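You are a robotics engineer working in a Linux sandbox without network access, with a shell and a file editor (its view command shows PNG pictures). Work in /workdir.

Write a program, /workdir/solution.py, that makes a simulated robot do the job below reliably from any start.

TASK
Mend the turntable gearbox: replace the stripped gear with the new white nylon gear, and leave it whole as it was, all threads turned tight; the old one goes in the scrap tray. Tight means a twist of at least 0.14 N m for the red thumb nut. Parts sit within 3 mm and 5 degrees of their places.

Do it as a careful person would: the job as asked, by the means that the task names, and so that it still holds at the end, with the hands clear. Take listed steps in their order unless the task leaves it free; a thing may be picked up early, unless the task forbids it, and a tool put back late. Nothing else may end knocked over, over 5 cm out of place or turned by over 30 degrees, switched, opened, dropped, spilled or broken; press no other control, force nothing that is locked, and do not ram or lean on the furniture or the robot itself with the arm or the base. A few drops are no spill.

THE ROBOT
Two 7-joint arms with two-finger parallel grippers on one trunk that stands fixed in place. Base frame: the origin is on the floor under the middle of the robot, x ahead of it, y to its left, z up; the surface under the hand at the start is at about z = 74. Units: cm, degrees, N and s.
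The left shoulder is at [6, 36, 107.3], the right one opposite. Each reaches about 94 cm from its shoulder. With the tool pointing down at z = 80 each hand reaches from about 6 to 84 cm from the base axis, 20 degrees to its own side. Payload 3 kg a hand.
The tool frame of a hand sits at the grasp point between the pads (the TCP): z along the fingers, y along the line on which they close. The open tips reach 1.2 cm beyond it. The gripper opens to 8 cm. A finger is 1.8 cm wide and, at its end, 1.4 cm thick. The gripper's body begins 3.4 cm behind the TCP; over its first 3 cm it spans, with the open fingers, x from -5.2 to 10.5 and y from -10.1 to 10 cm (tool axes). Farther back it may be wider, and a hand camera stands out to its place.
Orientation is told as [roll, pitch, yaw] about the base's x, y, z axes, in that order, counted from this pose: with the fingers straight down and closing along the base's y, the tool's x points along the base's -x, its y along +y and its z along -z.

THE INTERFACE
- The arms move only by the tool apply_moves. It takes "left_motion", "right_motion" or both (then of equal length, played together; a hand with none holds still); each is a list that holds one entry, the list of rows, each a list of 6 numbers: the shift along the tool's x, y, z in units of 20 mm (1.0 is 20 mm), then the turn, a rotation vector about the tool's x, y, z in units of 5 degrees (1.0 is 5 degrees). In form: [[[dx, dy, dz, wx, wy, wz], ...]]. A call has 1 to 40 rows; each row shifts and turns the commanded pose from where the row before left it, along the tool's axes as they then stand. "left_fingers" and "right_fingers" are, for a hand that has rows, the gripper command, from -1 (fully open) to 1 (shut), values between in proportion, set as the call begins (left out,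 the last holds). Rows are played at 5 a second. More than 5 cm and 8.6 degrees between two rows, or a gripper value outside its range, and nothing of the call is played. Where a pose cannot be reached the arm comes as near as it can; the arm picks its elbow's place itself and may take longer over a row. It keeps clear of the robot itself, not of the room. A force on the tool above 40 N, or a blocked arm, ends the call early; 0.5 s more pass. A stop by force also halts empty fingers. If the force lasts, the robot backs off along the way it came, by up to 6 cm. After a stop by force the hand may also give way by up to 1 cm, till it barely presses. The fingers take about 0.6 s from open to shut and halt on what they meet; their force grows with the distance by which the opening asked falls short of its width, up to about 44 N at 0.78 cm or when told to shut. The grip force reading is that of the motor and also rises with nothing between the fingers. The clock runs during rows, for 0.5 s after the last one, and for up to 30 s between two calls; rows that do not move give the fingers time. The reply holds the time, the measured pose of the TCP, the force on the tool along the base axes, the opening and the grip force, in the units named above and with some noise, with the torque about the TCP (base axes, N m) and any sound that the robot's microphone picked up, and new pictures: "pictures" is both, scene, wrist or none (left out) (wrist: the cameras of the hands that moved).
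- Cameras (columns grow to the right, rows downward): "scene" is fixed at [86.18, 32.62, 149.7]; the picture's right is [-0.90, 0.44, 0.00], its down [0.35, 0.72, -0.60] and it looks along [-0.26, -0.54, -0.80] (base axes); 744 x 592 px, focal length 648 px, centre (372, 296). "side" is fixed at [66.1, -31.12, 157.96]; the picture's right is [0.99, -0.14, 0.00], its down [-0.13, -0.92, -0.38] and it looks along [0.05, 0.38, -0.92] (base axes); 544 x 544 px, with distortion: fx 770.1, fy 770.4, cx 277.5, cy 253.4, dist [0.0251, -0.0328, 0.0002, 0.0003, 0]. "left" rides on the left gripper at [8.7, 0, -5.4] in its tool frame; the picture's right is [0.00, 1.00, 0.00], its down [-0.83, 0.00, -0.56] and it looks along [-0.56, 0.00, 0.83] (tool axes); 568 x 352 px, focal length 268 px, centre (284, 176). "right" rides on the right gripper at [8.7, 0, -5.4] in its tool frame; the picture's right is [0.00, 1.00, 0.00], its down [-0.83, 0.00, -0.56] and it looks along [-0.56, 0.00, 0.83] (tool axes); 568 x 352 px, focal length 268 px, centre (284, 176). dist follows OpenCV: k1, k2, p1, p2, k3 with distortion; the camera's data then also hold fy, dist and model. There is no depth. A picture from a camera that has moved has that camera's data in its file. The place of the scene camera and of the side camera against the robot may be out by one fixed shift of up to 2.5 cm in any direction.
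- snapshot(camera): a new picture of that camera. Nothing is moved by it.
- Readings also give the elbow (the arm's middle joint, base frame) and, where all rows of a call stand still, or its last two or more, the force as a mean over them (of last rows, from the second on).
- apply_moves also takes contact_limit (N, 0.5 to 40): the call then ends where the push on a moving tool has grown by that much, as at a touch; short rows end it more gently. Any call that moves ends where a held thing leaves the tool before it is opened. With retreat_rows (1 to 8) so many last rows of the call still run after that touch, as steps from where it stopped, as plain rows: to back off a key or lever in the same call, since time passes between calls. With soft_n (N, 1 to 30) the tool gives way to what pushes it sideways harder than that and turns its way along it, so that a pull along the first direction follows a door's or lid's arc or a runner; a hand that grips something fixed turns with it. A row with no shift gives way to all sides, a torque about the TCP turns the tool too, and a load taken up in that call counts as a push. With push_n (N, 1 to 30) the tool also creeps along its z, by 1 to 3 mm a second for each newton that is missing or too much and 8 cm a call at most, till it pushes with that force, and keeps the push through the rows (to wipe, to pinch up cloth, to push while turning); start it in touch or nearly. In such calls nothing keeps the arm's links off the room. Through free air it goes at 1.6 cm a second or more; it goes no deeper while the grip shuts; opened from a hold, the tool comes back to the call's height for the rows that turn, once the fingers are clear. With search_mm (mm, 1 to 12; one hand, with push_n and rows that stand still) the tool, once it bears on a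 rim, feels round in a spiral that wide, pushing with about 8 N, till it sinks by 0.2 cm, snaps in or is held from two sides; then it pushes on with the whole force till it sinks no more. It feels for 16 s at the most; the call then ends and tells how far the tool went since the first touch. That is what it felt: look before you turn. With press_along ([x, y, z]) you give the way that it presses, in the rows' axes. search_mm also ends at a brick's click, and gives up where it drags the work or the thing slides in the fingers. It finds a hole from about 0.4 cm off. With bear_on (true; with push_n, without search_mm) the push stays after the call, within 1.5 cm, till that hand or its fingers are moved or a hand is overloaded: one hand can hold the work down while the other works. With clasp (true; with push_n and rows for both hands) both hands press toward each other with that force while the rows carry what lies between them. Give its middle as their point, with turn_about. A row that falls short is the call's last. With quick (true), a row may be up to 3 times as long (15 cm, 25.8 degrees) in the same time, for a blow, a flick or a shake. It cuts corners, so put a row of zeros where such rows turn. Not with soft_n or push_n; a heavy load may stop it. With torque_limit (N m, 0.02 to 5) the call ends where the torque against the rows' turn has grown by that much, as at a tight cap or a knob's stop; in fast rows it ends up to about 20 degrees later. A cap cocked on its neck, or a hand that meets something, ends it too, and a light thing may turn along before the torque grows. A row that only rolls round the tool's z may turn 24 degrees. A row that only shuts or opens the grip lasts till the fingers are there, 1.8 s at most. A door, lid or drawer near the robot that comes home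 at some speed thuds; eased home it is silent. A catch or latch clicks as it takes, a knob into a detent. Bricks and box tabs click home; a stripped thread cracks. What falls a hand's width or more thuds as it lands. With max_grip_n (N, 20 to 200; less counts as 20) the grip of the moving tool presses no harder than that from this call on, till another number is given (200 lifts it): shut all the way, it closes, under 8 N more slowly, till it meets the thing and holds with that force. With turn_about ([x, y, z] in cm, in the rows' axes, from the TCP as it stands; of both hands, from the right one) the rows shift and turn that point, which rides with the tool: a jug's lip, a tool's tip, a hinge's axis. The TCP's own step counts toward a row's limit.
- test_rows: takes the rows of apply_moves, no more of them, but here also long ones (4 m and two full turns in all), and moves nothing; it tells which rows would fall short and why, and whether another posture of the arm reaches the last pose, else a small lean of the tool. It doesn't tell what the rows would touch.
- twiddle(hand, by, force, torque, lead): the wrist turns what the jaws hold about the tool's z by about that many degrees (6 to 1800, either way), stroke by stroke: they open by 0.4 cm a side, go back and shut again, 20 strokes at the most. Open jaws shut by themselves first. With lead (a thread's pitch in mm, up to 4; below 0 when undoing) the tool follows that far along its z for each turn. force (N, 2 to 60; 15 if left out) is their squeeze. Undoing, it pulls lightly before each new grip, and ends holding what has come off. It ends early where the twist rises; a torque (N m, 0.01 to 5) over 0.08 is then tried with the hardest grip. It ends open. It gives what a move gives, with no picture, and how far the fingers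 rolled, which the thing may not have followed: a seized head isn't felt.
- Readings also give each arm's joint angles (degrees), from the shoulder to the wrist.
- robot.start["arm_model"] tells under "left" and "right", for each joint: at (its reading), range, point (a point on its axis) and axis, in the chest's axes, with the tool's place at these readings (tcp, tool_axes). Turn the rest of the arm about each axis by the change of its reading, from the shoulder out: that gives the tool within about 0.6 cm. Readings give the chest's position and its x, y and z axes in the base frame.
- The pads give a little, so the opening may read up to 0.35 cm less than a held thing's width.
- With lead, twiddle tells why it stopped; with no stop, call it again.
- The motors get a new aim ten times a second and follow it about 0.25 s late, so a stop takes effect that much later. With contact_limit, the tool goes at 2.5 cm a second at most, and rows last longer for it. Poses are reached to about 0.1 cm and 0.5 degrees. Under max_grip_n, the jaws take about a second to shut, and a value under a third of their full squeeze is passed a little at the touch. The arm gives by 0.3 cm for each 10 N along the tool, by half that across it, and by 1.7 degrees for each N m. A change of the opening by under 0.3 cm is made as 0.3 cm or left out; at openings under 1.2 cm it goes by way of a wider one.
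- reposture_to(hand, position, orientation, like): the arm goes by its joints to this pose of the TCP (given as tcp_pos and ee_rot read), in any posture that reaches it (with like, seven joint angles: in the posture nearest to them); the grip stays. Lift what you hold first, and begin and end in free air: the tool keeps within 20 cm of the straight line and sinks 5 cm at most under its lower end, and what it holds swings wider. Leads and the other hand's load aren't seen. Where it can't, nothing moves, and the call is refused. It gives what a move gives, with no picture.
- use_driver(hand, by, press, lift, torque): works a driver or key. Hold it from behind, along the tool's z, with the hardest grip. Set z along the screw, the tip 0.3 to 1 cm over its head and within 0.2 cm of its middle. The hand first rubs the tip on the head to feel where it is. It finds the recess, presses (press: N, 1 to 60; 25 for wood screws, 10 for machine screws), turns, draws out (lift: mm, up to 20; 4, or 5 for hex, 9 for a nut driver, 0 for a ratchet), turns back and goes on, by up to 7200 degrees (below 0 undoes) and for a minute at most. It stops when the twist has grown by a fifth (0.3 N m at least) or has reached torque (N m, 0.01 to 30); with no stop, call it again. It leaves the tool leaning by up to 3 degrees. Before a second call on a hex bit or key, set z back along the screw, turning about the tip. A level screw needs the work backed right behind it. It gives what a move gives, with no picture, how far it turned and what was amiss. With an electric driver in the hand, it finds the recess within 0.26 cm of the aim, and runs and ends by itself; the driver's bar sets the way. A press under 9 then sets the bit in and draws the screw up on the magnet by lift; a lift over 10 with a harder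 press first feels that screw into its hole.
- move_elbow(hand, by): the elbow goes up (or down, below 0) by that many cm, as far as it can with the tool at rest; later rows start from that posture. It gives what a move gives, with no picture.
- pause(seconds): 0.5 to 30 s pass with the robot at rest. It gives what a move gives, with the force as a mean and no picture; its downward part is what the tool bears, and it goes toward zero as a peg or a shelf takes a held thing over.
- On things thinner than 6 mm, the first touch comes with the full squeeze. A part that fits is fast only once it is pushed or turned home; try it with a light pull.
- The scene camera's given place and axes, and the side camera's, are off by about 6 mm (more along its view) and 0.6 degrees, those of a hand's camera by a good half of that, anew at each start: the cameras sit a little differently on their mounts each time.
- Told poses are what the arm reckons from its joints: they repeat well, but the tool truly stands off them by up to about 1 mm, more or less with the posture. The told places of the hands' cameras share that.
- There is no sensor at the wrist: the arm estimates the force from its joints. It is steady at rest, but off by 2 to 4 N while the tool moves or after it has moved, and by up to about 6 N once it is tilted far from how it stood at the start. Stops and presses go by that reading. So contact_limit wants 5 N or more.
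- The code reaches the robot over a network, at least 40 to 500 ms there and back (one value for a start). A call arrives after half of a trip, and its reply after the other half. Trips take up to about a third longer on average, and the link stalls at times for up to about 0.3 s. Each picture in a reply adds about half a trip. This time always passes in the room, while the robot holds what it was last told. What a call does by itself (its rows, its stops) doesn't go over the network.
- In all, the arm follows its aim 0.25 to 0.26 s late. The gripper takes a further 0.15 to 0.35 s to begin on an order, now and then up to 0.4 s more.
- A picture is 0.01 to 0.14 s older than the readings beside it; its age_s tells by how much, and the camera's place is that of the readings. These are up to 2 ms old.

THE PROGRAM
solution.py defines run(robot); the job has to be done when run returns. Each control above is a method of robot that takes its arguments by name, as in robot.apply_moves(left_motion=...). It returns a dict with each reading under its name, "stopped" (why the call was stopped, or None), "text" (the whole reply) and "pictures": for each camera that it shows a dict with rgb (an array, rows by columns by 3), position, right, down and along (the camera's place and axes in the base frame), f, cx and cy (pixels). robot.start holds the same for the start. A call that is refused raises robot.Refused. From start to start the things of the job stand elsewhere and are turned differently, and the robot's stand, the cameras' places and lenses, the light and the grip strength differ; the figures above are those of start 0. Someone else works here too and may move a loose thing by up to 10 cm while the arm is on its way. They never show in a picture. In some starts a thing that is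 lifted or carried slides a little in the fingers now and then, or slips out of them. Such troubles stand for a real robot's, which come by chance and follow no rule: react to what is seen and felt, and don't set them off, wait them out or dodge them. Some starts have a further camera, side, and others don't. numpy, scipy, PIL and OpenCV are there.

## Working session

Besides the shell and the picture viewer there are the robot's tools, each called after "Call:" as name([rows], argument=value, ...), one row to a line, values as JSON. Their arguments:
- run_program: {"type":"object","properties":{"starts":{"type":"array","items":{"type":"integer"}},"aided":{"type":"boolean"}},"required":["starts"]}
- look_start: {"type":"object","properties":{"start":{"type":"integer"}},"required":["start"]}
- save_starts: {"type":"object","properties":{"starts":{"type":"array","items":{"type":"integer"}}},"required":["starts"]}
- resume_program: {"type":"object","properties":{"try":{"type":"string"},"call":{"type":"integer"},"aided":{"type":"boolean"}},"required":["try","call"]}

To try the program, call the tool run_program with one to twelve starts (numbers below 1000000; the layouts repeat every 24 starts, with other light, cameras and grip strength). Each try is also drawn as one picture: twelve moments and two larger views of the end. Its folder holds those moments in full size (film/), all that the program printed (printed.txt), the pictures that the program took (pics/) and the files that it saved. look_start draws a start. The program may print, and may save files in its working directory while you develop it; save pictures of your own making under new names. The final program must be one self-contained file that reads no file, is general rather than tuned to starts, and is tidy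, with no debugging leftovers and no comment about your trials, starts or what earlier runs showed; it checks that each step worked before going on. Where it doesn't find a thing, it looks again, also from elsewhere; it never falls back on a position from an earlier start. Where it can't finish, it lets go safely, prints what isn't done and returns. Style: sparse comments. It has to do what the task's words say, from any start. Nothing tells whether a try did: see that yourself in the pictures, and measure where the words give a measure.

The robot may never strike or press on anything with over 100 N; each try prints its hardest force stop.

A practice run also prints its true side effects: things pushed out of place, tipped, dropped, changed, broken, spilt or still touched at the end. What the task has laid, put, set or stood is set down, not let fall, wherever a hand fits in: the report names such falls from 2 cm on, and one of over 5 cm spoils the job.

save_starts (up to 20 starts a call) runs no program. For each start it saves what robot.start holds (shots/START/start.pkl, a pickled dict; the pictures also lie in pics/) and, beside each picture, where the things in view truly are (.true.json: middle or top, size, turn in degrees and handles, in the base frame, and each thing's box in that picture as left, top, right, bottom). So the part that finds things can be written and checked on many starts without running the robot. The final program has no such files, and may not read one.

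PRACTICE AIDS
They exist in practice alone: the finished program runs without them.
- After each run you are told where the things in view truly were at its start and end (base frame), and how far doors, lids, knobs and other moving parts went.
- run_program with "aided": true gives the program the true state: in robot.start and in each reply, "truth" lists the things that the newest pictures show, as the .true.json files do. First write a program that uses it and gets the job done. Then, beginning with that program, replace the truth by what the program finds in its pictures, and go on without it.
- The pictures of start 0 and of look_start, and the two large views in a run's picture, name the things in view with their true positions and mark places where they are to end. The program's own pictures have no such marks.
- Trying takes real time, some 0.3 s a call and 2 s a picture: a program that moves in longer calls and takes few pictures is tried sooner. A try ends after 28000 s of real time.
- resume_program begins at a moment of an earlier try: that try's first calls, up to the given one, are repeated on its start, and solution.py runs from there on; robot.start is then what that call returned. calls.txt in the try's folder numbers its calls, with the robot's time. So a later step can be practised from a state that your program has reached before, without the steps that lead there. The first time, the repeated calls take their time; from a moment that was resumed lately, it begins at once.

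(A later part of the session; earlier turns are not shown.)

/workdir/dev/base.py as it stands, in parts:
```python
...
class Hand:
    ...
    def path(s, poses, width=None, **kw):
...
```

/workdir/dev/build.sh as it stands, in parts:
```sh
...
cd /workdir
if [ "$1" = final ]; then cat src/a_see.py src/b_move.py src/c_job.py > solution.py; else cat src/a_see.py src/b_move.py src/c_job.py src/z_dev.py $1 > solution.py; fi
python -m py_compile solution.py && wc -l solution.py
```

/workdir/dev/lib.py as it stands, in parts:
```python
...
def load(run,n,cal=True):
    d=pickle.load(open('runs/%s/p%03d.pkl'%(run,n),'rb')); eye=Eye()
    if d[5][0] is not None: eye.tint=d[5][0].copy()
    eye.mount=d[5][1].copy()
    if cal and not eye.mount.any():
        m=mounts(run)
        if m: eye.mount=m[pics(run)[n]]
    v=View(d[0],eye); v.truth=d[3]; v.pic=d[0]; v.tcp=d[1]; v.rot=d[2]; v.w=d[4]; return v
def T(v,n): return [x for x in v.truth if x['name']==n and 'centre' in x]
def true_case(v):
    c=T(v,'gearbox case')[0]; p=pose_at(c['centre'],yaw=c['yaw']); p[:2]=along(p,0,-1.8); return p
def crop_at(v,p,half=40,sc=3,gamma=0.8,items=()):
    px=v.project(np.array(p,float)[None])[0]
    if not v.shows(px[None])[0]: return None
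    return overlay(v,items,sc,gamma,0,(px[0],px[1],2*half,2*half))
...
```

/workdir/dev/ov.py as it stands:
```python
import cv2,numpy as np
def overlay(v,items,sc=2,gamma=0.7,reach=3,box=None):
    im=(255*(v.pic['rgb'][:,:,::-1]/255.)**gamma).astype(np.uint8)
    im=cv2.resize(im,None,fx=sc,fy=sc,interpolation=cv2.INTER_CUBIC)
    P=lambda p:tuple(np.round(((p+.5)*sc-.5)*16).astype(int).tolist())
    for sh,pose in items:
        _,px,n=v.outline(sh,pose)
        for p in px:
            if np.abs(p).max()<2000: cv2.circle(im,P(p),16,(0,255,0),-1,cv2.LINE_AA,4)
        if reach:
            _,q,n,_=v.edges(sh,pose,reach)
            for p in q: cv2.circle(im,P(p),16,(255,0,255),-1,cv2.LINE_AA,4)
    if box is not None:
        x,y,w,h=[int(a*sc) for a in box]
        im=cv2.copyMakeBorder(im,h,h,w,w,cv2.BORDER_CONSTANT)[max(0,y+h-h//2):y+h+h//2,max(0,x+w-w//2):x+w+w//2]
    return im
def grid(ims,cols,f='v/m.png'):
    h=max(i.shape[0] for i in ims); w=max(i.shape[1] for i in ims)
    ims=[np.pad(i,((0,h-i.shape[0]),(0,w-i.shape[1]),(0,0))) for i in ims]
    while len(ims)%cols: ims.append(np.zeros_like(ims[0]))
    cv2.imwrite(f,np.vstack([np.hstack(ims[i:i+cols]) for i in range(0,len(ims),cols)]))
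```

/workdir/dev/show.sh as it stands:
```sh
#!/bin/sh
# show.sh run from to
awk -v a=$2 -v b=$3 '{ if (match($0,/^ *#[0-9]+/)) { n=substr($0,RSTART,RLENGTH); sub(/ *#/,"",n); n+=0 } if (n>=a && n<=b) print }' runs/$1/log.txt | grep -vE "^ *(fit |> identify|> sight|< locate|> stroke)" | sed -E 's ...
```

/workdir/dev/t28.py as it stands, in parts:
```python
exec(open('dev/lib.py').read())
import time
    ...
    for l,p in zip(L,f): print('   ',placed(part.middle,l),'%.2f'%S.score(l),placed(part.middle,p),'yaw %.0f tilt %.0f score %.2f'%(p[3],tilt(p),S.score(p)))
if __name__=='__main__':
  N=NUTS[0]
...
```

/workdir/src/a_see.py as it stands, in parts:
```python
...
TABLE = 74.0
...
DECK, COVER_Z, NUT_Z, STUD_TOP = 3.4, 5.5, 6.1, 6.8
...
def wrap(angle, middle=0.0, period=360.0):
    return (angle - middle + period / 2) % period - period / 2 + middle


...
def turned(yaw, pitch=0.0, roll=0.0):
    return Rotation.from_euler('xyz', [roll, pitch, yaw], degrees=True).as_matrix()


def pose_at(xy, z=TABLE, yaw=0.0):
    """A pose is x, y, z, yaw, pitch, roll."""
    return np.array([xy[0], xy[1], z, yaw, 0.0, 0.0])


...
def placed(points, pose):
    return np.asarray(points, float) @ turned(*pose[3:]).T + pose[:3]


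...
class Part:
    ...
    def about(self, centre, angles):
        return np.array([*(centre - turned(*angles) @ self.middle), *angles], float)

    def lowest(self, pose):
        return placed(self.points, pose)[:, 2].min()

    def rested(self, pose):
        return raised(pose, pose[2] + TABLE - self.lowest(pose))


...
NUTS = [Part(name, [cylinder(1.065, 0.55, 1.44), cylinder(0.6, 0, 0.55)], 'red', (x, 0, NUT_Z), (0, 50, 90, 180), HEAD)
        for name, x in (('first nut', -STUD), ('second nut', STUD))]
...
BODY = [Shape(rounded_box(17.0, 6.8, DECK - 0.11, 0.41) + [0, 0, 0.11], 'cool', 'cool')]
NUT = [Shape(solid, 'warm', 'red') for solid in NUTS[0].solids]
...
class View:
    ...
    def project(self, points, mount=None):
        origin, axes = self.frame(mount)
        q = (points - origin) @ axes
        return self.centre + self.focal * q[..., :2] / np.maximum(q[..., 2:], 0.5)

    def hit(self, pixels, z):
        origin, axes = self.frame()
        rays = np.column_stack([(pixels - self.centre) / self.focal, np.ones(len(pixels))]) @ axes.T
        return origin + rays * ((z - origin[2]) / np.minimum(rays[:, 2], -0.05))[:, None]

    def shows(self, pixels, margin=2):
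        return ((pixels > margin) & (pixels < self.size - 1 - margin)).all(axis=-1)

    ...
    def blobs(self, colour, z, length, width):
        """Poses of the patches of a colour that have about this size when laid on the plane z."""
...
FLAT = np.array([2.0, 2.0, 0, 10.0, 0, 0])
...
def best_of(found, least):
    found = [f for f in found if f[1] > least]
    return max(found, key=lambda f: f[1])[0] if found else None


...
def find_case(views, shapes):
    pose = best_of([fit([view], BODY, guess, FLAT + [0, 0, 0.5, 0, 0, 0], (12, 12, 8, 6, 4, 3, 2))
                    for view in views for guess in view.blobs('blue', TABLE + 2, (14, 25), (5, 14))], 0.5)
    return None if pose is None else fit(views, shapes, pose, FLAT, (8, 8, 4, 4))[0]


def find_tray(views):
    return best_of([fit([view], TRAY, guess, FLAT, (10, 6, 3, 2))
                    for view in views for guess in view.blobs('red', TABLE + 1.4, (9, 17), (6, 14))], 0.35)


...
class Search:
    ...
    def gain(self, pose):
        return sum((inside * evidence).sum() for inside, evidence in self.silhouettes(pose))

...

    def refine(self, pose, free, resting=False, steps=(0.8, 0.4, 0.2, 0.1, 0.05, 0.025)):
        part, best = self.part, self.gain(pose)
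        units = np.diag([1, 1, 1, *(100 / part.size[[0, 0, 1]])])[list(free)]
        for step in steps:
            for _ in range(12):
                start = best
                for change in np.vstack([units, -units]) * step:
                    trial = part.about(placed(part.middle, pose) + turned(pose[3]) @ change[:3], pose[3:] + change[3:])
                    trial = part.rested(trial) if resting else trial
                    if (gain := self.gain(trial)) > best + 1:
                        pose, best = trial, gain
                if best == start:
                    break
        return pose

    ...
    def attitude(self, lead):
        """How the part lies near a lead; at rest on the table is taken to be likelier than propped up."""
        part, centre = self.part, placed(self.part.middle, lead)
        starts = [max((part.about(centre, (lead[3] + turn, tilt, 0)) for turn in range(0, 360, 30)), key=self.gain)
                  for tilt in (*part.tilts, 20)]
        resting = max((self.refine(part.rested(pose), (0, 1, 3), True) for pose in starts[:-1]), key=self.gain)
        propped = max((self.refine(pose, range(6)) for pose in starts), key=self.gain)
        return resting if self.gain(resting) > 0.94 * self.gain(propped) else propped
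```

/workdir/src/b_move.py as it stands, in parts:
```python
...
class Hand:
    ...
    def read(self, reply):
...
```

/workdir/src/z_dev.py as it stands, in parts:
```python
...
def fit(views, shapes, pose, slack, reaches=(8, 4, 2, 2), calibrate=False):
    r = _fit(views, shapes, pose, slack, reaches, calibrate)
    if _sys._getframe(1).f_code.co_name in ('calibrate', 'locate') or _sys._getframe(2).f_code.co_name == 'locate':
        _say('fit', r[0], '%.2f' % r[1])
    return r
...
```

Call:
run_program(starts=[0,30,32,20], aided=true)

```text
start 0: the program ran to its end; ended at 1323 s after 694 calls; force stops 0; side effects: none; picture: runs/031_start0/film.png
truly, at the start (base frame, cm): gearbox case middle [79.3, -4.3, 77.4], turned 3.0 degrees; brass gear middle [76.4, -6.3, 78.4], turned 3.0 degrees; white nylon gear middle [76.8, 10.8, 75.0], turned -8.0 degrees; black gear middle [83.1, -5.9, 78.4], turned 3.0 degrees; gearbox cover middle [79.4, -6.1, 79.8], turned 3.0 degrees; red thumb nut middle [72.2, -6.5, 80.9], turned 3.0 degrees; red thumb nut middle [86.6, -5.8, 80.9], turned 3.0 degrees; stripped gear middle [79.7, -6.1, 78.4], turned 3.0 degrees; scrap tray top [79.2, -19.2, 74.4], turned -90.0 degrees; blue t-shirt middle [74.5, 28.4, 76.6], its own corners (two of the hem, then the upper outer ends) [[65.7, 33.1, 74.2], [77.3, 21.3, 74.2], [79.2, 23.5, 75.6], [72.3, 35.8, 74.1]], the middle of its top edge [85.2, 22.0, 74.8], 20% lying open; rack jaw middle [88.5, 7.5, 76.5], turned 165.0 degrees; orange t-shirt middle [76.5, -36.5, 76.6], its own corners (two of the hem, then the upper outer ends) [[77.9, -26.6, 74.2], [70.8, -41.6, 74.2], [73.5, -42.6, 75.6], [82.7, -31.9, 74.1]], the middle of its top edge [74.1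, -48.8, 74.8], 20% lying open; scrap tray middle [79.2, -19.2, 75.4], turned -90.0 degrees
truly, at the end (base frame, cm): gearbox case middle [79.3, -4.4, 77.4], turned 3.0 degrees; brass gear middle [76.4, -6.4, 78.4], turned 3.0 degrees; white nylon gear middle [79.7, -6.1, 78.4], turned -66.0 degrees; black gear middle [83.1, -6.0, 78.4], turned 4.0 degrees; gearbox cover middle [79.4, -6.2, 79.8], turned 3.0 degrees; red thumb nut middle [72.2, -6.6, 80.9], turned -4.0 degrees; red thumb nut middle [86.6, -5.8, 80.9], turned -5.0 degrees; stripped gear middle [79.1, -19.1, 75.4], turned -75.0 degrees; scrap tray top [79.2, -19.2, 74.4], turned -90.0 degrees; blue t-shirt middle [74.5, 28.4, 76.6], its own corners (two of the hem, then the upper outer ends) [[65.7, 33.1, 74.2], [77.3, 21.3, 74.2], [79.2, 23.5, 75.6], [72.3, 35.8, 74.1]], the middle of its top edge [85.2, 22.0, 74.8], 20% lying open; orange t-shirt middle [76.5, -36.5, 76.6], its own corners (two of the hem, then the upper outer ends) [[77.9, -26.6, 74.2], [70.8, -41.6, 74.2], [73.5, -42.6, 75.6], [82.7, -31.9, 74.1]], the middle of its top edge [74.1, -48.8, 74.8], 20% lying open; folded teal t-shirt middle [73.4, 53.1, 77.1], turned -89.0 degrees; folded teal t-shirt middle [73.7, 52.3, 75.0], turned -91.0 degrees; scrap tray middle [79.2, -19.2, 75.4], turned -90.0 degrees
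T#289 pick: the left hand fell short of its aim
T#305 pick: the new gear has been moved

start 30: the program ran to its end; ended at 821 s after 453 calls; force stops 0; side effects: none; picture: runs/031_start30/film.png
truly, at the start (base frame, cm): gearbox case middle [69.3, 9.8, 77.4], turned 3.0 degrees; brass gear middle [66.4, 7.9, 78.4], turned 3.0 degrees; white nylon gear middle [79.7, 22.9, 75.0], turned -24.0 degrees; black gear middle [73.1, 8.2, 78.4], turned 3.0 degrees; gearbox cover middle [69.4, 8.0, 79.8], turned 3.0 degrees; red thumb nut middle [62.2, 7.7, 80.9], turned 3.0 degrees; red thumb nut middle [76.6, 8.3, 80.9], turned 3.0 degrees; stripped gear middle [69.7, 8.0, 78.4], turned 3.0 degrees; scrap tray top [77.7, -6.1, 74.4], turned 83.0 degrees; blue t-shirt middle [74.5, 38.4, 76.6], its own corners (two of the hem, then the upper outer ends) [[65.7, 43.1, 74.2], [77.3, 31.3, 74.2], [79.2, 33.5, 75.6], [72.3, 45.8, 74.1]], the middle of its top edge [85.2, 32.0, 74.8], 20% lying open; scrap tray middle [77.7, -6.1, 75.4], turned 83.0 degrees; orange t-shirt middle [76.5, -26.5, 76.6], its own corners (two of the hem, then the upper outer ends) [[77.9, -16.6, 74.2], [70.8, -31.6, 74.2], [73.5, -32.6, 75.6], [82.7, -21.9, 74.1]], the middle of its top edge [74.1, -38.8, 74.8], 20% lying open; rack jaw middle [88.5, 17.5, 76.5], turned 165.0 degrees; folded teal t-shirt middle [73.4, 63.1, 77.1], turned -89.0 degrees
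truly, at the end (base frame, cm): gearbox case middle [69.4, 9.8, 77.4], turned 3.0 degrees; brass gear middle [66.5, 7.9, 78.4], turned 3.0 degrees; white nylon gear middle [79.7, 22.9, 75.0], turned -24.0 degrees; black gear middle [73.1, 8.2, 78.4], turned 3.0 degrees; gearbox cover middle [69.5, 8.0, 79.8], turned 3.0 degrees; red thumb nut middle [62.4, -5.7, 74.8], turned 3.0 degrees; red thumb nut middle [69.2, -6.6, 74.8], turned -20.0 degrees; stripped gear middle [69.8, 8.1, 78.4], turned 3.0 degrees; scrap tray top [77.7, -6.1, 74.4], turned 83.0 degrees; blue t-shirt middle [74.5, 38.4, 76.6], its own corners (two of the hem, then the upper outer ends) [[65.7, 43.1, 74.2], [77.3, 31.3, 74.2], [79.2, 33.5, 75.6], [72.3, 45.8, 74.1]], the middle of its top edge [85.2, 32.0, 74.8], 20% lying open; orange t-shirt middle [76.5, -26.5, 76.6], its own corners (two of the hem, then the upper outer ends) [[77.9, -16.6, 74.2], [70.8, -31.6, 74.2], [73.5, -32.6, 75.6], [82.7, -21.9, 74.1]], the middle of its top edge [74.1, -38.8, 74.8], 20% lying open
T#192 locate: the gearbox cannot be located
T#421 set_down: the left hand met something on its way down
T#425 set_down: the left hand met something on its way down
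T#429 set_down: the left hand met something on its way down
Stopped because the left hand met something on its way down. Not done: take the second nut off, fetch the new gear, take the cover off, put the stripped gear in the tray, fit the new gear, put the cover on, put the first nut on tight, put the second nut on tight, put the gearbox back in its place.

start 32: the program ran to its end; ended at 2498 s after 1396 calls; force stops 0; side effects: none; picture: runs/031_start32/film.png
truly, at the start (base frame, cm): gearbox case middle [74.8, 2.1, 77.4], turned -8.0 degrees; brass gear middle [71.5, 0.7, 78.4], turned -8.0 degrees; white nylon gear middle [76.2, 16.4, 75.0], turned -16.0 degrees; black gear middle [78.2, -0.3, 78.4], turned -8.0 degrees; gearbox cover middle [74.5, 0.3, 79.8], turned -8.0 degrees; red thumb nut middle [67.4, 1.3, 80.9], turned -8.0 degrees; red thumb nut middle [81.6, -0.8, 80.9], turned -8.0 degrees; stripped gear middle [74.8, 0.2, 78.4], turned -8.0 degrees; scrap tray top [69.2, -14.0, 74.4], turned -122.0 degrees; blue t-shirt middle [74.5, 33.4, 76.6], its own corners (two of the hem, then the upper outer ends) [[65.7, 38.1, 74.2], [77.3, 26.3, 74.2], [79.2, 28.5, 75.6], [72.3, 40.8, 74.1]], the middle of its top edge [85.2, 27.0, 74.8], 20% lying open; scrap tray middle [69.2, -14.0, 75.4], turned -122.0 degrees; rack jaw middle [88.5, 12.5, 76.5], turned 165.0 degrees; orange t-shirt middle [76.5, -31.5, 76.6], its own corners (two of the hem, then the upper outer ends) [[77.9, -21.6, 74.2], [70.8, -36.6, 74.2], [73.5, -37.6, 75.6], [82.7, -26.9, 74.1]], the middle of its top edge [74.1, -43.8, 74.8], 20% lying open; folded teal t-shirt middle [73.4, 58.1, 77.1], turned -89.0 degrees
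truly, at the end (base frame, cm): gearbox case middle [68.7, 0.6, 77.4], turned -8.0 degrees; brass gear middle [65.5, -0.8, 78.4], turned -8.0 degrees; white nylon gear middle [57.1, 17.9, 75.0], turned -23.0 degrees; black gear middle [72.1, -1.7, 78.4], turned -8.0 degrees; gearbox cover middle [60.1, 19.1, 75.3], turned 79.0 degrees; red thumb nut middle [61.5, -9.2, 74.8], turned -127.0 degrees; red thumb nut middle [63.6, 14.5, 74.8], turned 130.0 degrees; stripped gear middle [69.4, -14.0, 75.4], turned -1.0 degrees; scrap tray top [69.2, -14.0, 74.4], turned -122.0 degrees; blue t-shirt middle [74.4, 33.0, 76.3], its own corners (two of the hem, then the upper outer ends) [[65.6, 38.1, 74.2], [77.4, 26.1, 74.2], [79.4, 28.2, 75.5], [72.2, 40.8, 74.1]], the middle of its top edge [85.8, 27.0, 74.8], 21% lying open; orange t-shirt middle [76.5, -31.5, 76.5], its own corners (two of the hem, then the upper outer ends) [[77.9, -21.6, 74.2], [70.8, -36.6, 74.2], [73.5, -37.6, 75.5], [82.7, -26.9, 74.1]], the middle of its top edge [74.2, -43.8, 74.8], 20% lying open; scrap tray middle [69.2, -14.0, 75.4], turned -122.0 degrees; folded teal t-shirt middle [73.4, 58.1, 77.1], turned -89.0 degrees; folded teal t-shirt middle [73.7, 57.3, 75.0], turned -91.0 degrees
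T#192 locate: the gearbox cannot be located
T#649 pick: the new gear has been moved
T#827 pick: the left hand missed the new gear
T#984 find: the new gear is not to be found
Stopped because the new gear is not to be found. Not done: fit the new gear, put the cover on, put the first nut on tight, put the second nut on tight, put the gearbox back in its place.

start 20: the program ran to its end; ended at 1576 s after 771 calls; force stops 0; side effects: none; picture: runs/031_start20/film.png
truly, at the start (base frame, cm): gearbox case middle [75.2, -5.2, 77.4], turned -1.0 degrees; brass gear middle [72.2, -7.0, 78.4], turned -1.0 degrees; white nylon gear middle [76.3, 6.0, 75.0], turned 8.0 degrees; black gear middle [78.9, -7.1, 78.4], turned -1.0 degrees; gearbox cover middle [75.2, -7.0, 79.8], turned -1.0 degrees; red thumb nut middle [68.0, -6.9, 80.9], turned -1.0 degrees; red thumb nut middle [82.4, -7.2, 80.9], turned -1.0 degrees; stripped gear middle [75.5, -7.0, 78.4], turned -1.0 degrees; scrap tray top [83.3, -20.8, 74.4], turned -100.0 degrees; blue t-shirt middle [79.5, 23.4, 76.6], its own corners (two of the hem, then the upper outer ends) [[70.7, 28.1, 74.2], [82.3, 16.3, 74.2], [84.2, 18.5, 75.6], [77.3, 30.8, 74.1]], the middle of its top edge [90.2, 17.0, 74.8], 20% lying open; orange t-shirt middle [81.5, -41.5, 76.6], its own corners (two of the hem, then the upper outer ends) [[82.9, -31.6, 74.2], [75.8, -46.6, 74.2], [78.5, -47.6, 75.6], [87.7, -36.9, 74.1]], the middle of its top edge [79.1, -53.8, 74.8], 20% lying open; scrap tray middle [83.3, -20.8, 75.4], turned -100.0 degrees; folded teal t-shirt middle [78.4, 48.1, 77.1], turned -89.0 degrees; folded teal t-shirt middle [78.7, 47.3, 75.0], turned -91.0 degrees
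truly, at the end (base frame, cm): gearbox case middle [70.5, -5.0, 77.4], turned -2.0 degrees; brass gear middle [67.4, -6.7, 78.4], turned -1.0 degrees; white nylon gear middle [70.7, -6.8, 78.4], turned -34.0 degrees; black gear middle [74.1, -6.9, 78.4], turned -1.0 degrees; gearbox cover middle [67.6, -21.0, 74.3], turned -60.0 degrees; red thumb nut middle [69.4, -15.8, 74.8], turned 136.0 degrees; red thumb nut middle [73.1, -20.5, 74.8], turned 172.0 degrees; stripped gear middle [83.2, -21.2, 75.4], turned -60.0 degrees; scrap tray top [83.4, -20.8, 74.4], turned -100.0 degrees; folded teal t-shirt middle [78.4, 48.1, 77.1], turned -89.0 degrees; folded teal t-shirt middle [78.7, 47.3, 75.0], turned -91.0 degrees; orange t-shirt middle [81.5, -41.5, 76.6], its own corners (two of the hem, then the upper outer ends) [[82.9, -31.6, 74.2], [75.8, -46.6, 74.2], [78.5, -47.6, 75.6], [87.7, -36.9, 74.1]], the middle of its top edge [79.1, -53.8, 74.8], 20% lying open; blue t-shirt middle [79.5, 23.4, 76.6], its own corners (two of the hem, then the upper outer ends) [[70.7, 28.1, 74.2], [82.3, 16.3, 74.2], [84.2, 18.5, 75.6], [77.3, 30.8, 74.1]], the middle of its top edge [90.2, 17.0, 74.8], 20% lying open; scrap tray middle [83.4, -20.8, 75.4], turned -100.0 degrees
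T#349 take_cover_off: the left hand was stopped: stopped in row 3 (left hand): the held thin
T#351 take_cover_off: the cover slipped out of the left hand
T#399 pick: the left hand missed the cover
T#488 set_down: the right hand met something on its way down
Stopped because the cover found nothing to stand on. Not done: put the cover on, put the first nut on tight, put the second nut on tight, put the gearbox back in its place.
```

```bash
cd /workdir; dev/show.sh 031_start30 150 200 200 | head -120
```

```text
#151 PIC 47 right 
#152 243 r [71.97, -22.11, 99.98] [0.2, 0.1, 0.3] F -0.6 -1.3 0.7 w 7.99 0.1 
#154 PIC 48 right 
#155 247 r [57.97, -18.11, 99.97] [0.2, 0.0, 0.3] F 1.1 0.0 -0.3 w 7.99 0.0 
#157 PIC 49 right 
#158 250 r [57.91, -4.06, 100.0] [0.0, 0.2, 0.2] F -0.1 0.1 -0.7 w 7.99 0.1 
#160 PIC 50 right 
> map_table
< map_table case [71.6 10.3 2.92] tray [78.46 -6.44 84.18] leads {'new gear': [array([80.02, 22.77, 74.4 ]), array([ 70.49, -22.92, 79. ]), array([69.7 , 34.24, 79. ])]}
#161 257 r [47.96, -34.1, 97.98] [0.2, -0.1, 19.8] F -0.4 3.1 -0.4 w 7.99 0.2 
#162 261 l [71.62, 10.28, 85.83] [-0.1, 0.0, -86.9] F -1.0 -0.7 -0.2 w 7.99 0.1 
#164 PIC 51 left 
#165 264 l [71.59, 10.35, 85.94] [-0.2, -0.2, 2.9] F -1.3 -0.2 -0.3 w 7.99 0.0 
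#167 PIC 52 left 
> survey
#168 270 l [58.04, 32.08, 99.91] [0.0, -0.1, -0.2] F -1.2 -0.6 0.3 w 7.99 0.1 
#170 PIC 53 left 
#171 273 l [72.03, 22.02, 99.85] [0.0, 0.0, -0.2] F -1.0 -0.2 0.2 w 7.99 0.1 
#173 PIC 54 left 
#174 277 l [58.06, 18.1, 99.92] [0.0, -0.1, -0.2] F -0.8 0.0 0.9 w 7.99 0.1 
#176 PIC 55 left 
#177 280 l [57.96, 4.07, 99.91] [0.0, 0.0, -0.2] F -0.8 0.1 0.3 w 7.99 0.0 
#179 PIC 56 left 
#180 286 l [48.04, 34.13, 97.9] [0.0, -0.1, -20.1] F -1.1 -1.6 -0.6 w 7.99 0.1 
#181 288 r [57.95, -32.09, 99.99] [-0.3, 0.0, 0.1] F -1.6 1.5 0.1 w 7.99 0.1 
#183 PIC 57 right 
#184 292 r [71.9, -22.03, 99.98] [-0.3, 0.0, 0.2] F -1.2 2.0 -0.3 w 7.99 0.1 
#186 PIC 58 right 
#187 295 r [57.91, -18.09, 99.97] [0.0, 0.1, 0.1] F 2.5 0.7 -1.0 w 7.99 0.1 
#189 PIC 59 right 
#190 299 r [57.91, -4.09, 99.96] [-0.1, 0.2, 0.1] F 1.2 0.5 0.9 w 7.99 0.1 
#192 PIC 60 right 
> map_table
< map_table case [71.61 10.26 3.12] tray [78.45 -6.42 84.33] leads {'new gear': [array([79.78, 22.8 , 74.6 ]), array([ 70.43, -22.86, 79.2 ]), array([69.57, 34.36, 79. ])]}
TROUBLE locate the gearbox cannot be located
> back_off
> prepare
> survey True
#193 305 r [47.91, -34.17, 97.98] [0.1, -0.3, 19.8] F 1.5 1.2 0.3 w 7.99 0.0 
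#194 307 l [57.99, 32.06, 99.86] [0.2, -0.2, -0.1] F -0.4 -0.6 -0.7 w 7.99 0.1 
#196 PIC 61 left 
#197 311 l [72.0, 22.05, 99.86] [0.2, -0.2, -0.1] F -0.6 -0.5 0.4 w 7.99 0.1 
#199 PIC 62 left 
#200 314 l [58.0, 18.11, 99.92] [0.2, -0.3, -0.1] F -1.7 -1.1 -0.6 w 7.99 0.0 
```

```bash
cd /workdir; cat > dev/sum.sh <<'E'
#!/bin/sh
# sum.sh run from to : structure only
awk -v a=${2:-0} -v b=${3:-99999} '{ if (match($0,/^ *#[0-9]+/)) { n=substr($0,RSTART,RLENGTH); sub(/ *#/,"",n); n+=0; next } if (n>=a && n<=b) print n, $0 }' runs/$1/log.txt | grep -vE "> (stroke|locate|map_table|back_off|in_tray)|< (locate .*None|find)|ANCHORED" | sed -E 's/ +/ /g; s/array//g' | cut -c1-${4:-170}
E
chmod +x dev/sum.sh; dev/sum.sh 031_start30 0 130
```

```text
 START 21
 > prepare
 > survey False
26 < map_table case [71.18 10.3 2.08] tray [78.03 -5.38 83.71] leads {'new gear': [([78.77, 22.68, 75.3 ]), ([ 70.46, -22.95, 79.2 ]), ([69.02, 34.32, 79. ])]}
26 > calibrate
39 fit [71.32 9.97 72.2 2.76 0. 0. ] 0.18
39 fit [69.43 8.01 74.59 2.3 0. 0. ] 0.84
52 fit [69.33 8.11 74. 2.64 0. 0. ] 0.82
52 < calibrate [..] case [69.33 8.11 2.64] mounts [ 0.01 0.39 0.22 -0.14 0.01 0.02] [ 0.04 -0.19 0.73 -0.11 -0.06 -0.09]
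52 < map_table case [71.57 10.22 3.05] tray [78.47 -6.39 84.4 ] leads {'new gear': [([79.93, 22.83, 74.6 ]), ([ 70.44, -22.91, 79. ]), ([69.55, 34.36, 79. ])]}
52 > find new gear
52 > examine new gear [ 79.93 22.83 74.6 131.39 0. 0. ]
65 score [ 79.74 22.9 75.47 173.06 182.23 -1.49] 0.83
65 score [ 70.87 39.66 74.01 50.33 181.49 35.71] 0.68
65 score [ 74.67 9.95 81.72 214.7 144.88 14.88] 0.50
65 < examine True pose [ 79.74 22.9 75.47 173.06 182.23 -1.49] centre [79.78 22.87 74.48]
71 fit [69.52 8.05 74. 1.74 0. 0. ] 0.17
71 fit [69.63 7.84 74. 2.37 0. 0. ] 0.28
71 > survey
96 < map_table case [71.55 10.24 3.11] tray [78.45 -6.43 84.42] leads {'new gear': [([80.11, 22.87, 74.4 ]), ([ 70.49, -23.01, 79. ]), ([69.47, 34.18, 79.2 ])]}
103 fit [71.67 10.26 74. 1.68 0. 0. ] 0.03
103 fit [72.14 10.68 74. 2.91 0. 0. ] 0.04
103 > survey
128 < map_table case [71.63 10.28 3.09] tray [78.13 -6.84 82.74] leads {'new gear': [([79.95, 22.99, 74.4 ]), ([ 70.32, -22.9 , 79.2 ]), ([69.61, 34.18, 79.2 ])]}
```

```bash
cd /workdir; grep -n -A12 "def find_case" dev/src_v2/a_see.py; grep -n "PIC" runs/031_start30/log.txt | sed -n 15,24p | cut -c1-80; cat > dev/t29.py <<'E'
exec(open('dev/lib.py').read())
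def maskcrop(v,p,cols,half=45,sc=3,poses=()):
    px=v.project(np.array(p,float)[None])[0]
    if not v.shows(px[None])[0]: return []
    x,y=px.astype(int)
    def cut(im): return cv2.resize(cv2.copyMakeBorder(im,half,half,half,half,cv2.BORDER_CONSTANT)[y:y+2*half,x:x+2*half],None,fx=sc,fy=sc,interpolation=cv2.INTER_NEAREST)
    im=(255*(v.pic['rgb'][:,:,::-1]/255.)**0.7).astype(np.uint8)
    m=np.zeros_like(im); m[v.masks['wood']]=(0,60,90)
    for c,col in zip(cols,[(255,255,255),(255,0,0),(0,255,0)]): m[v.masks[c]]=col
    a,b=cut(im),cut(m)
    for (part,pose),col in zip(poses,[(0,0,255),(0,255,0),(255,0,255)]):
        for s in placed(part.solids,pose):
            h=cv2.convexHull(((v.project(s)-[x-half,y-half]+0.5)*sc*16).astype(np.int32))
            for i in (a,b): cv2.polylines(i,[h],True,col,1,cv2.LINE_AA,4)
    return [a,b]
if __name__=='__main__':
    run=sys.argv[1]; ims=[]
    for n in range(int(sys.argv[2]),int(sys.argv[3])+1):
        v=load(run,n); ims+=maskcrop(v,[float(x) for x in sys.argv[5:8]],[sys.argv[4]],int(sys.argv[8]) if len(sys.argv)>8 else 45, 3 if len(sys.argv)<=8 else max(1,135//int(sys.argv[8])))
    grid(ims,4)
E
python dev/t29.py 031_start30 17 20 white 79.7 22.9 75
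```

```text
278:def find_case(views, shapes):
279-    pose = best_of([fit([view], BODY, guess, FLAT + [0, 0, 0.5, 0, 0, 0], (12, 12, 8, 6, 4, 3, 2))
280-                    for view in views for guess in view.blobs('blue', TABLE + 2, (14, 25), (5, 14))], 0.5)
281-    return None if pose is None else fit(views, shapes, facing(views, pose), FLAT, (8, 8, 4, 4))[0]
282-
283-
284-def find_tray(views):
285-    return best_of([fit([view], TRAY, guess, FLAT, (10, 6, 3, 2))
286-                    for view in views for guess in view.blobs('red', TABLE + 1.4, (9, 17), (6, 14))], 0.35)
287-
288-
289-def new_gears(view):
290-    for guess in view.blobs('grey', TABLE + 0.6, (2.8, 6), (2.5, 5)):
42:    #49 PIC 15 right 
44:    #52 PIC 16 right 
53:      #56 PIC 17 left 
55:      #59 PIC 18 left 
57:      #62 PIC 19 left 
59:      #65 PIC 20 left 
67:    #68 PIC 21 left 
69:    #71 PIC 22 left 
74:      #74 PIC 23 left 
76:      #77 PIC 24 left 
```

View /workdir/v/m.png

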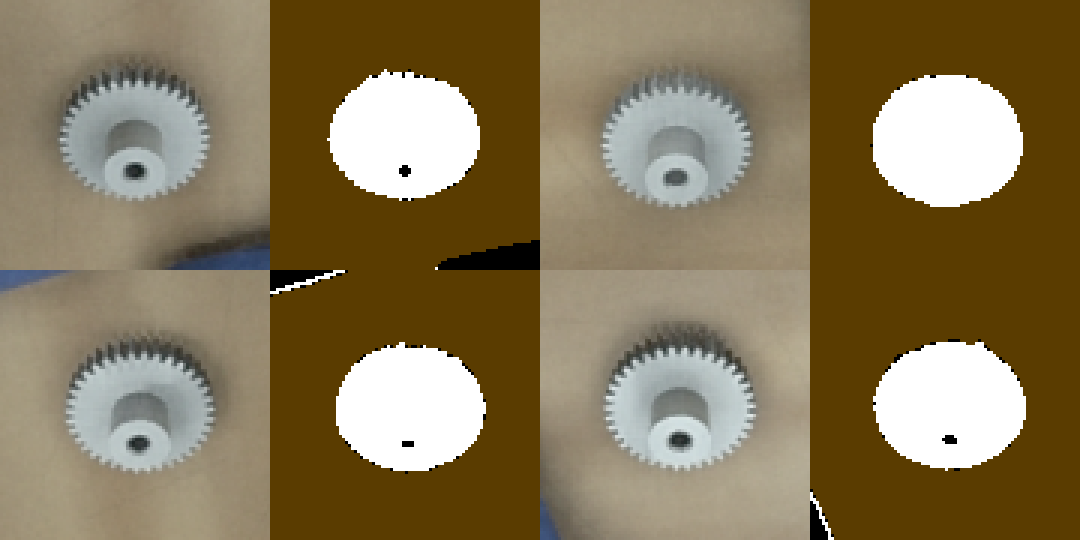

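```bash
cd /workdir; grep -m2 "< map_table" runs/030_start30/log.txt | cut -c1-100; cat > dev/t30.py <<'E'
exec(open('dev/lib.py').read())
run='031_start30'
views=[load(run,n) for n in range(1,9)]
print(true_case([v for v in views if T(v,'gearbox case')][0]))
for i,view in enumerate(views):
    for guess in view.blobs('blue', TABLE + 2, (14, 25), (5, 14)):
        print(i,guess, fit([view], BODY, guess, FLAT + [0, 0, 0.5, 0, 0, 0], (12, 12, 8, 6, 4, 3, 2)), fit([view], BODY, guess, FLAT, (12, 12, 8, 6, 4, 3, 2)))
E
python dev/t30.py
```

```text
    < map_table  case [70.22  9.01  2.13] tray [78.01 -5.36 83.87] loose {'new gear': array([79.6 , 
  < map_table  case [70.47 10.45  2.44] tray [77.88 -6.03 83.06] loose {'new gear': array([79.79, 22
[69.39  8.   74.    3.    0.    0.  ]
0 [70.32  7.47 74.    2.26  0.    0.  ] (array([70.45,  7.96, 74.51,  2.23,  0.  ,  0.  ]), 0.63125) (array([70.65,  7.46, 74.  ,  2.14,  0.  ,  0.  ]), 0.56875)
1 [76.57 32.91 74.   42.08  0.    0.  ] (array([76.75, 32.16, 75.64, 39.23,  0.  ,  0.  ]), 0.125) (array([78.07, 33.04, 74.  , 35.44,  0.  ,  0.  ]), 0.15625)
1 [71.45  7.62 74.    2.37  0.    0.  ] (array([73.48,  5.37, 70.2 ,  2.27,  0.  ,  0.  ]), 0.675) (array([71.32,  7.49, 74.  , -3.4 ,  0.  ,  0.  ]), 0.3135593220338983)
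2 [70.54  7.5  74.    2.24  0.    0.  ] (array([71.41,  6.8 , 72.5 ,  2.54,  0.  ,  0.  ]), 0.8) (array([70.8 ,  7.13, 74.  ,  2.26,  0.  ,  0.  ]), 0.46875)
3 [70.48  8.2  74.    1.52  0.    0.  ] (array([70.73,  8.11, 74.34,  2.52,  0.  ,  0.  ]), 0.7875) (array([70.86,  8.14, 74.  ,  2.67,  0.  ,  0.  ]), 0.8)
6 [69.57  8.47 74.    2.68  0.    0.  ] (array([70.8 ,  8.97, 73.32,  2.72,  0.  ,  0.  ]), 0.675) (array([70.52,  8.34, 74.  ,  2.5 ,  0.  ,  0.  ]), 0.64375)
7 [80.15 33.55 74.   64.95  0.    0.  ] (array([80.56, 34.84, 74.22, 68.54,  0.  ,  0.  ]), 0.22727272727272727) (array([80.81, 35.04, 74.  , 68.08,  0.  ,  0.  ]), 0.23423423423423423)
7 [69.63  8.75 74.    2.93  0.    0.  ] (array([71.49,  9.76, 71.58,  2.46,  0.  ,  0.  ]), 0.83125) (array([70.48,  9.06, 74.  ,  2.69,  0.  ,  0.  ]), 0.525)
```

```bash
cd /workdir; cat >> dev/t30.py <<'E'
tc=true_case([v for v in views if T(v,'gearbox case')][0])
ims=[crop_at(views[i],placed([0,0,2],tc),90,3,0.7,[(BODY[0],tc)]) for i in (0,2,3,6)]
grid([i for i in ims if i is not None],2)
E
python dev/t30.py >/dev/null
```

```text
(no output)
```

View /workdir/v/m.png

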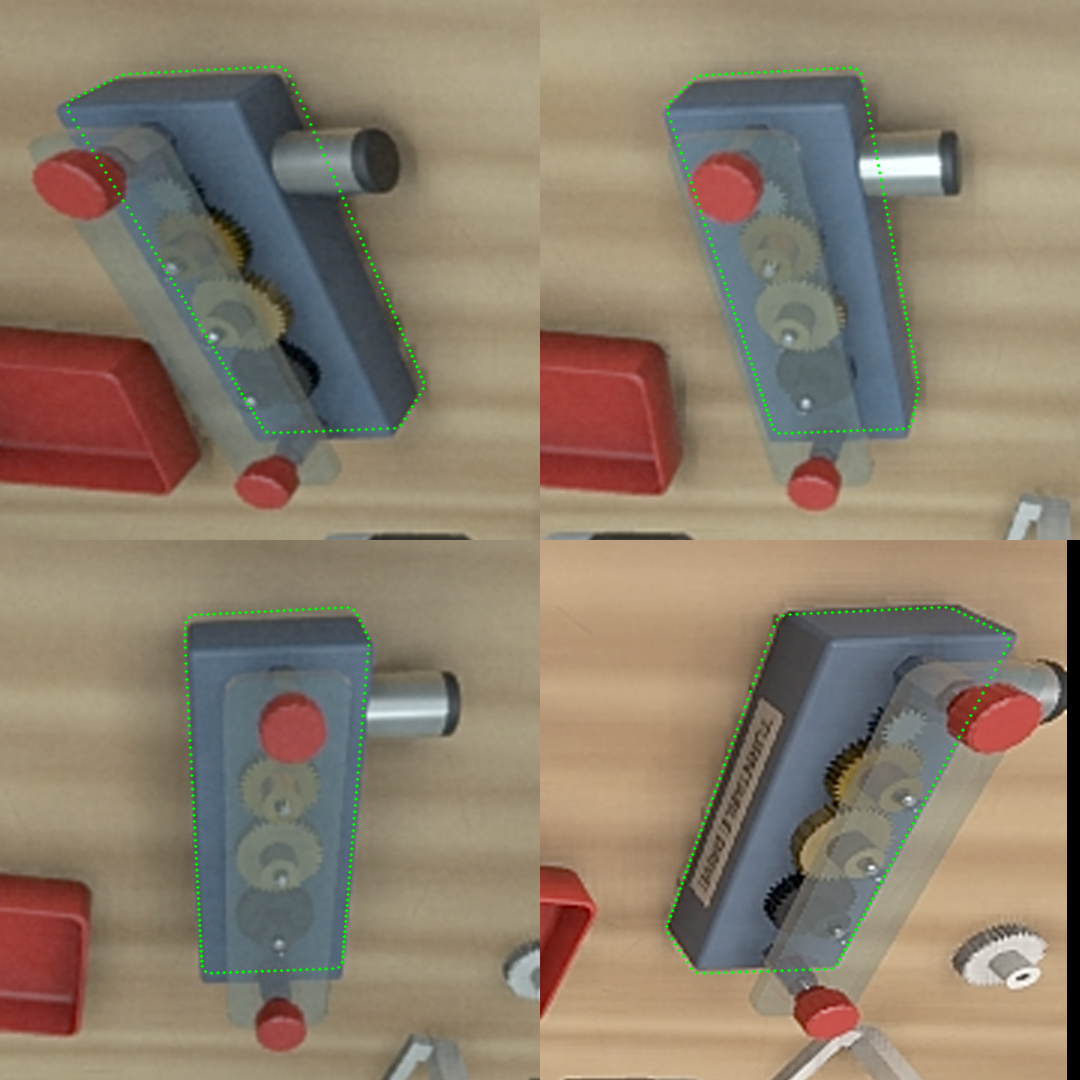

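```bash
cd /workdir; python - <<'E'
s=open('src/a_see.py').read()
old=s[s.index("def find_case(views, shapes):"):s.index("def find_tray(views):")]
new='''def find_case(views, shapes):
    found = []
    for view in views:
        for guess in view.blobs('blue', TABLE + 2, (14, 25), (5, 14)):
            pose, score = fit([view], BODY, guess, FLAT + [0, 0, 0.5, 0, 0, 0], (12, 12, 8, 6, 4, 3, 2))
            deck = view.project(placed([[0, 0, DECK]], pose))
            found.append((pose_at(view.hit(deck, TABLE + DECK)[0], yaw=pose[3]), score))
    pose = best_of(found, 0.5)
    return None if pose is None else fit(views, shapes, pose, FLAT, (8, 8, 4, 4))[0]


'''
s=s.replace(old,new)
s=s.replace("trial = part.rested(trial) if resting else trial","trial = part.rested(trial) if resting or part.lowest(trial) < TABLE else trial")
s=s.replace("""    def refine(self, pose, free, resting=False, steps=(0.8, 0.4, 0.2, 0.1, 0.05, 0.025)):
        part, best = self.part, self.gain(pose)
""","""    def refine(self, pose, free, resting=False, steps=(0.8, 0.4, 0.2, 0.1, 0.05, 0.025)):
        \"\"\"Climb to the best pose nearby; the part never sinks into the table, and a resting one stays on it.\"\"\"
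        part = self.part

        def supported(pose):
            return part.rested(pose) if resting or part.lowest(pose) < TABLE else pose

        pose = supported(pose)
        best = self.gain(pose)
""")
s=s.replace("""                    trial = part.about(placed(part.middle, pose) + turned(pose[3]) @ change[:3], pose[3:] + change[3:])
                    trial = part.rested(trial) if resting or part.lowest(trial) < TABLE else trial
""","""                    trial = supported(part.about(placed(part.middle, pose) + turned(pose[3]) @ change[:3], pose[3:] + change[3:]))
""")
s=s.replace("self.refine(part.rested(pose), (0, 1, 3), True)","self.refine(pose, (0, 1, 3), True)")
open('src/a_see.py','w').write(s)
E
cat > dev/t31.py <<'E'
exec(open('dev/lib.py').read())
import os
for d in sorted(glob.glob('runs/030_start*'))+sorted(glob.glob('runs/026_start*')):
    run=os.path.basename(d)
    views=[load(run,n,False) for n in range(1,9)]
    tc=true_case([v for v in views if T(v,'gearbox case')][0])
    sh=BODY+[s._replace(points=s.points+n.seat) for n in NUTS for s in NUT]
    p=find_case(views,sh); print(run[-2:],(p-tc)[:2],'%.1f'%wrap(p[3]-tc[3],0,180),end=' | ')
E
python dev/t31.py; dev/sum.sh 031_start30 192 460 | cut -c1-150
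```

```text
20 [ 0.02 -0.37] -1.0 | 28 [-0.08 -0.05] -0.8 | 29 [0.43 0.37] 0.0 | 30 [-0.    0.84] -1.5 | 31 [ 0.19 -0.41] 0.1 | 32 [ 0.42 -0.44] -0.6 | 33 [0.09 0.2 ] 0.8 | 34 [-0.77  0.29] 0.5 | 35 [0.13 0.25] -0.4 | 36 [-0.5   0.05] -0.2 | 37 [-0.18 -0.07] -0.9 | 38 [-0.37 -0.51] -0.2 | t0 [ 1.38 -0.23] 0.4 | 10 [ 0.14 -0.25] -0.2 | 11 [-0.08 -0.21] -0.5 | 12 [0.33 0.06] -0.1 | 13 [0.5  0.27] -1.0 | 14 [-0.03 -0.27] -0.1 | 15 [-0.06  0.16] -1.9 | t4 [-0.21 -0.15] 0.5 | t5 [-0.25  0.56] 0.8 | t7 [-0.44  0.19] -0.7 | t8 [-0.18 -0.18] -0.7 | t9 [ 0.36 -0.18] 0.2 | 192 < map_table case [71.61 10.26 3.12] tray [78.45 -6.42 84.33] leads {'new gear': [([79.78, 22.8 , 74.6 ]), ([ 70.43, -22.86, 79.2 ]), ([69.57, 34.3
192 TROUBLE locate the gearbox cannot be located
192 > prepare
192 > survey True
236 < map_table case [69.41 8.04 2.26] tray [78.12 -6.46 82.63] leads {'new gear': [([79.98, 22.95, 74.4 ]), ([ 70.55, -23.17, 78.8 ])]}
236 > calibrate
249 fit [69.44 7.99 74. 2.49 0. 0. ] 0.87
262 fit [69.33 8.13 74. 2.59 0. 0. ] 0.82
262 < calibrate [..] case [69.33 8.13 2.59] mounts [ 0.03 0.1 0.71 0.04 -0.03 -0.08] [ 0.02 -0.17 0.74 -0.07 -0.02 -0.04]
262 < map_table case [69.69 7.99 1.96] tray [77.79 -5.99 83.24] leads {'new gear': [([79.5, 22.8, 74.4]), ([ 70.69, -23. , 78.4 ]), ([69.33, 34.07, 78
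262 > find new gear
262 > examine new gear [ 79.5 22.8 74.4 162.06 0. 0. ]
275 score [ 79.74 22.87 74. 141.23 0. 0. ] 0.80
275 score [ 69.06 33.51 80.06 98.43 135.95 23.81] 0.61
275 score [73.75 9.59 80.69 77.04 89.2 23.81] 0.47
275 < examine True pose [ 79.74 22.87 74. 141.23 0. 0. ] centre [79.74 22.87 75. ]
281 fit [69.43 8. 74. 2.5 0. 0. ] 0.90
281 fit [69.43 8. 74. 2.5 0. 0. ] 0.90
281 < locate [view,view] case [69.43 8. 2.5 ]
281 > draw_near
281 < draw_near 0 
281 > take_nut_off first nut
281 > over_nut left first nut -120.00
287 fit [69.46 8. 74. 2.51 0. 0. ] 0.91
287 fit [69.46 8. 74. 2.51 0. 0. ] 0.91
287 < locate [view,view] case [69.46 8. 2.51]
337 > bring first nut left
337 > set_down left arr arr
347 > find first nut
347 > examine first nut [62.3 -5.79 74. 45. 0. 0. ]
361 score [ 62.28 -5.55 74. -121.81 0. 0. ] 0.93
361 score [ 70.74 -31.7 75.06 397.89 90. 0. ] 0.55
361 score [ 67.18 -25.78 76.06 189.98 50. -1.17] 0.48
361 < examine True pose [ 62.28 -5.55 74. -121.81 0. 0. ] centre [62.28 -5.55 74.72]
361 approach left 18 0.06 [62.28 -5.55 75.5 -7.5 0. 0. ]
361 approach right 18 0.02 [62.28 -5.55 75.5 37.5 0. 0. ]
361 approach left 1 0.06 [62.28 -5.55 75.5 -7.5 0. 0. ]
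361 > take_nut_off second nut
361 > over_nut left second nut -120.00
368 fit [69.44 8.02 74. 2.52 0. 0. ] 0.89
368 fit [69.44 8.02 74. 2.54 0. 0. ] 0.88
368 < locate [view,view] case [69.44 8.02 2.52]
416 > bring second nut left
416 > set_down left arr arr
421 TROUBLE set_down the left hand met something on its way down
422 > take_nut_off second nut
422 > bring second nut left
422 > set_down left arr arr
425 TROUBLE set_down the left hand met something on its way down
426 > take_nut_off second nut
426 > bring second nut left
426 > set_down left arr arr
429 TROUBLE set_down the left hand met something on its way down
430 > take_nut_off second nut
430 > bring second nut left
430 > set_down left arr arr
434 TROUBLE set_down the left hand met something on its way down
435 > take_nut_off second nut
435 > bring second nut left
435 > set_down left arr arr
439 TROUBLE set_down the left hand met something on its way down
440 > take_nut_off second nut
440 > bring second nut left
440 > set_down left arr arr
444 TROUBLE set_down the left hand met something on its way down
445 > finish
445 > set_down left arr arr
449 TROUBLE set_down the left hand met something on its way down
453 END sim 820 real 633 calls 453 pics 97 troubles 8
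```

```bash
cd /workdir; dev/show.sh 031_start30 335 347 170; echo; dev/show.sh 031_start30 412 430 170
```

```text
#335 564 l [62.33, 7.7, 83.21] [0.3, 0.4, 48.1] F -0.8 0.4 -0.7 w 2.09 22.0 
#337 567 l [62.35, 7.72, 83.53] [0.3, 0.4, 48.1] F -1.1 0.5 -0.7 w 2.09 22.8 
ANCHORED False base 0.4
> bring first nut left
> set_down left arr arr
#339 569 l [62.28, 7.71, 85.64] [0.3, 0.4, 48.1] F -0.8 0.5 -0.2 w 2.09 22.3 
#340 571 l [62.22, -5.84, 85.63] [0.1, -0.2, 45.1] F -0.8 0.2 0.7 w 2.09 22.0 
#341 575 l [62.24, -5.79, 77.48] [0.1, -0.2, 45.1] F -0.6 0.0 -0.5 w 2.09 22.1 contact_limit=10.00 
#343 PIC 91 left HELD thumb [ 0.16 -0.05 -0.88] tilt 1 nut(62.4, -5.7, 76.6, 3.0, 1) nut(76.6, 8.4, 80.9, 3.0, 0) stripped(69.7, 8.1, 78.4, 3.0, 0)
#344 581 l [62.28, -5.81, 75.7] [0.1, -0.2, 45.1] F -0.2 -0.4 0.7 w 2.09 22.4 contact_limit=6.00 STOP 19 contact
#345 583 l [62.24, -5.82, 75.68] [0.1, -0.2, 45.1] F -0.3 0.1 0.4 w 2.09 22.3 contact_limit=6.00 STOP 5 contact
#346 584 l [62.24, -5.82, 75.68] [0.1, -0.2, 45.1] F -0.4 0.0 0.2 w 3.56 0.0 fingers=0.10 
#347 585 l [62.25, -5.78, 78.13] [0.1, -0.2, 45.1] F -1.3 -1.0 0.0 w 3.56 0.0 
> find first nut
> examine first nut [62.3 -5.79 74. 45. 0. 0. ]

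#412 733 l [76.63, 8.29, 82.99] [0.0, 0.3, 53.7] F -1.1 -0.1 -1.3 w 2.09 21.7 
#414 736 l [76.61, 8.28, 83.24] [0.0, 0.3, 53.7] F -0.9 -0.1 -1.4 w 2.09 22.1 
#416 738 l [76.61, 8.28, 83.56] [0.0, 0.3, 53.7] F -0.3 -0.4 -0.5 w 2.09 22.1 
ANCHORED False base 0.4
> bring second nut left
> set_down left arr arr
#418 740 l [76.63, 8.3, 85.69] [0.0, 0.3, 53.7] F -1.2 -0.4 -1.1 w 2.09 21.8 
#419 742 l [69.22, -6.7, 85.74] [-0.1, 0.5, 30.0] F -0.6 0.4 0.8 w 2.09 21.8 
#420 747 l [69.2, -6.72, 77.59] [-0.1, 0.4, 30.1] F -0.3 -0.6 0.5 w 2.05 21.8 contact_limit=10.00 
#421 748 l [69.19, -6.74, 77.61] [-0.1, 0.4, 30.1] F -0.2 -0.6 0.6 w 2.05 21.5 contact_limit=10.00 
TROUBLE set_down the left hand met something on its way down
> back_off
#422 750 l [69.19, -6.7, 85.86] [-0.1, 0.3, 30.1] F -0.8 -0.1 0.3 w 2.05 22.2 
> take_nut_off second nut
> bring second nut left
> set_down left arr arr
#423 751 l [69.19, -6.7, 85.86] [-0.1, 0.4, 30.1] F -0.7 -0.1 0.1 w 2.05 22.1 
#424 756 l [69.18, -6.74, 77.71] [-0.1, 0.4, 30.1] F -0.8 -0.3 0.6 w 2.05 22.1 contact_limit=10.00 
#425 756 l [69.18, -6.73, 77.71] [-0.1, 0.4, 30.1] F -0.6 -0.4 0.6 w 2.05 22.0 contact_limit=10.00 
TROUBLE set_down the left hand met something on its way down
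> back_off
#426 759 l [69.17, -6.69, 85.92] [0.0, 0.3, 30.1] F -1.0 -0.6 -0.4 w 2.05 21.5 
> take_nut_off second nut
> bring second nut left
> set_down left arr arr
#427 760 l [69.17, -6.7, 85.91] [-0.1, 0.4, 30.1] F -1.1 -0.6 -0.4 w 2.05 22.0 
#428 764 l [69.19, -6.76, 77.79] [-0.1, 0.4, 30.1] F 0.6 0.9 0.8 w 2.05 21.9 contact_limit=10.00 
#429 765 l [69.19, -6.76, 77.8] [-0.1, 0.4, 30.1] F 0.6 0.9 0.8 w 2.05 22.0 contact_limit=10.00 
TROUBLE set_down the left hand met something on its way down
> back_off
#430 768 l [69.21, -6.68, 86.1] [-0.1, 0.3, 30.1] F -1.3 -0.5 -0.7 w 2.05 21.8 
> take_nut_off second nut
> bring second nut left
> set_down left arr arr
```

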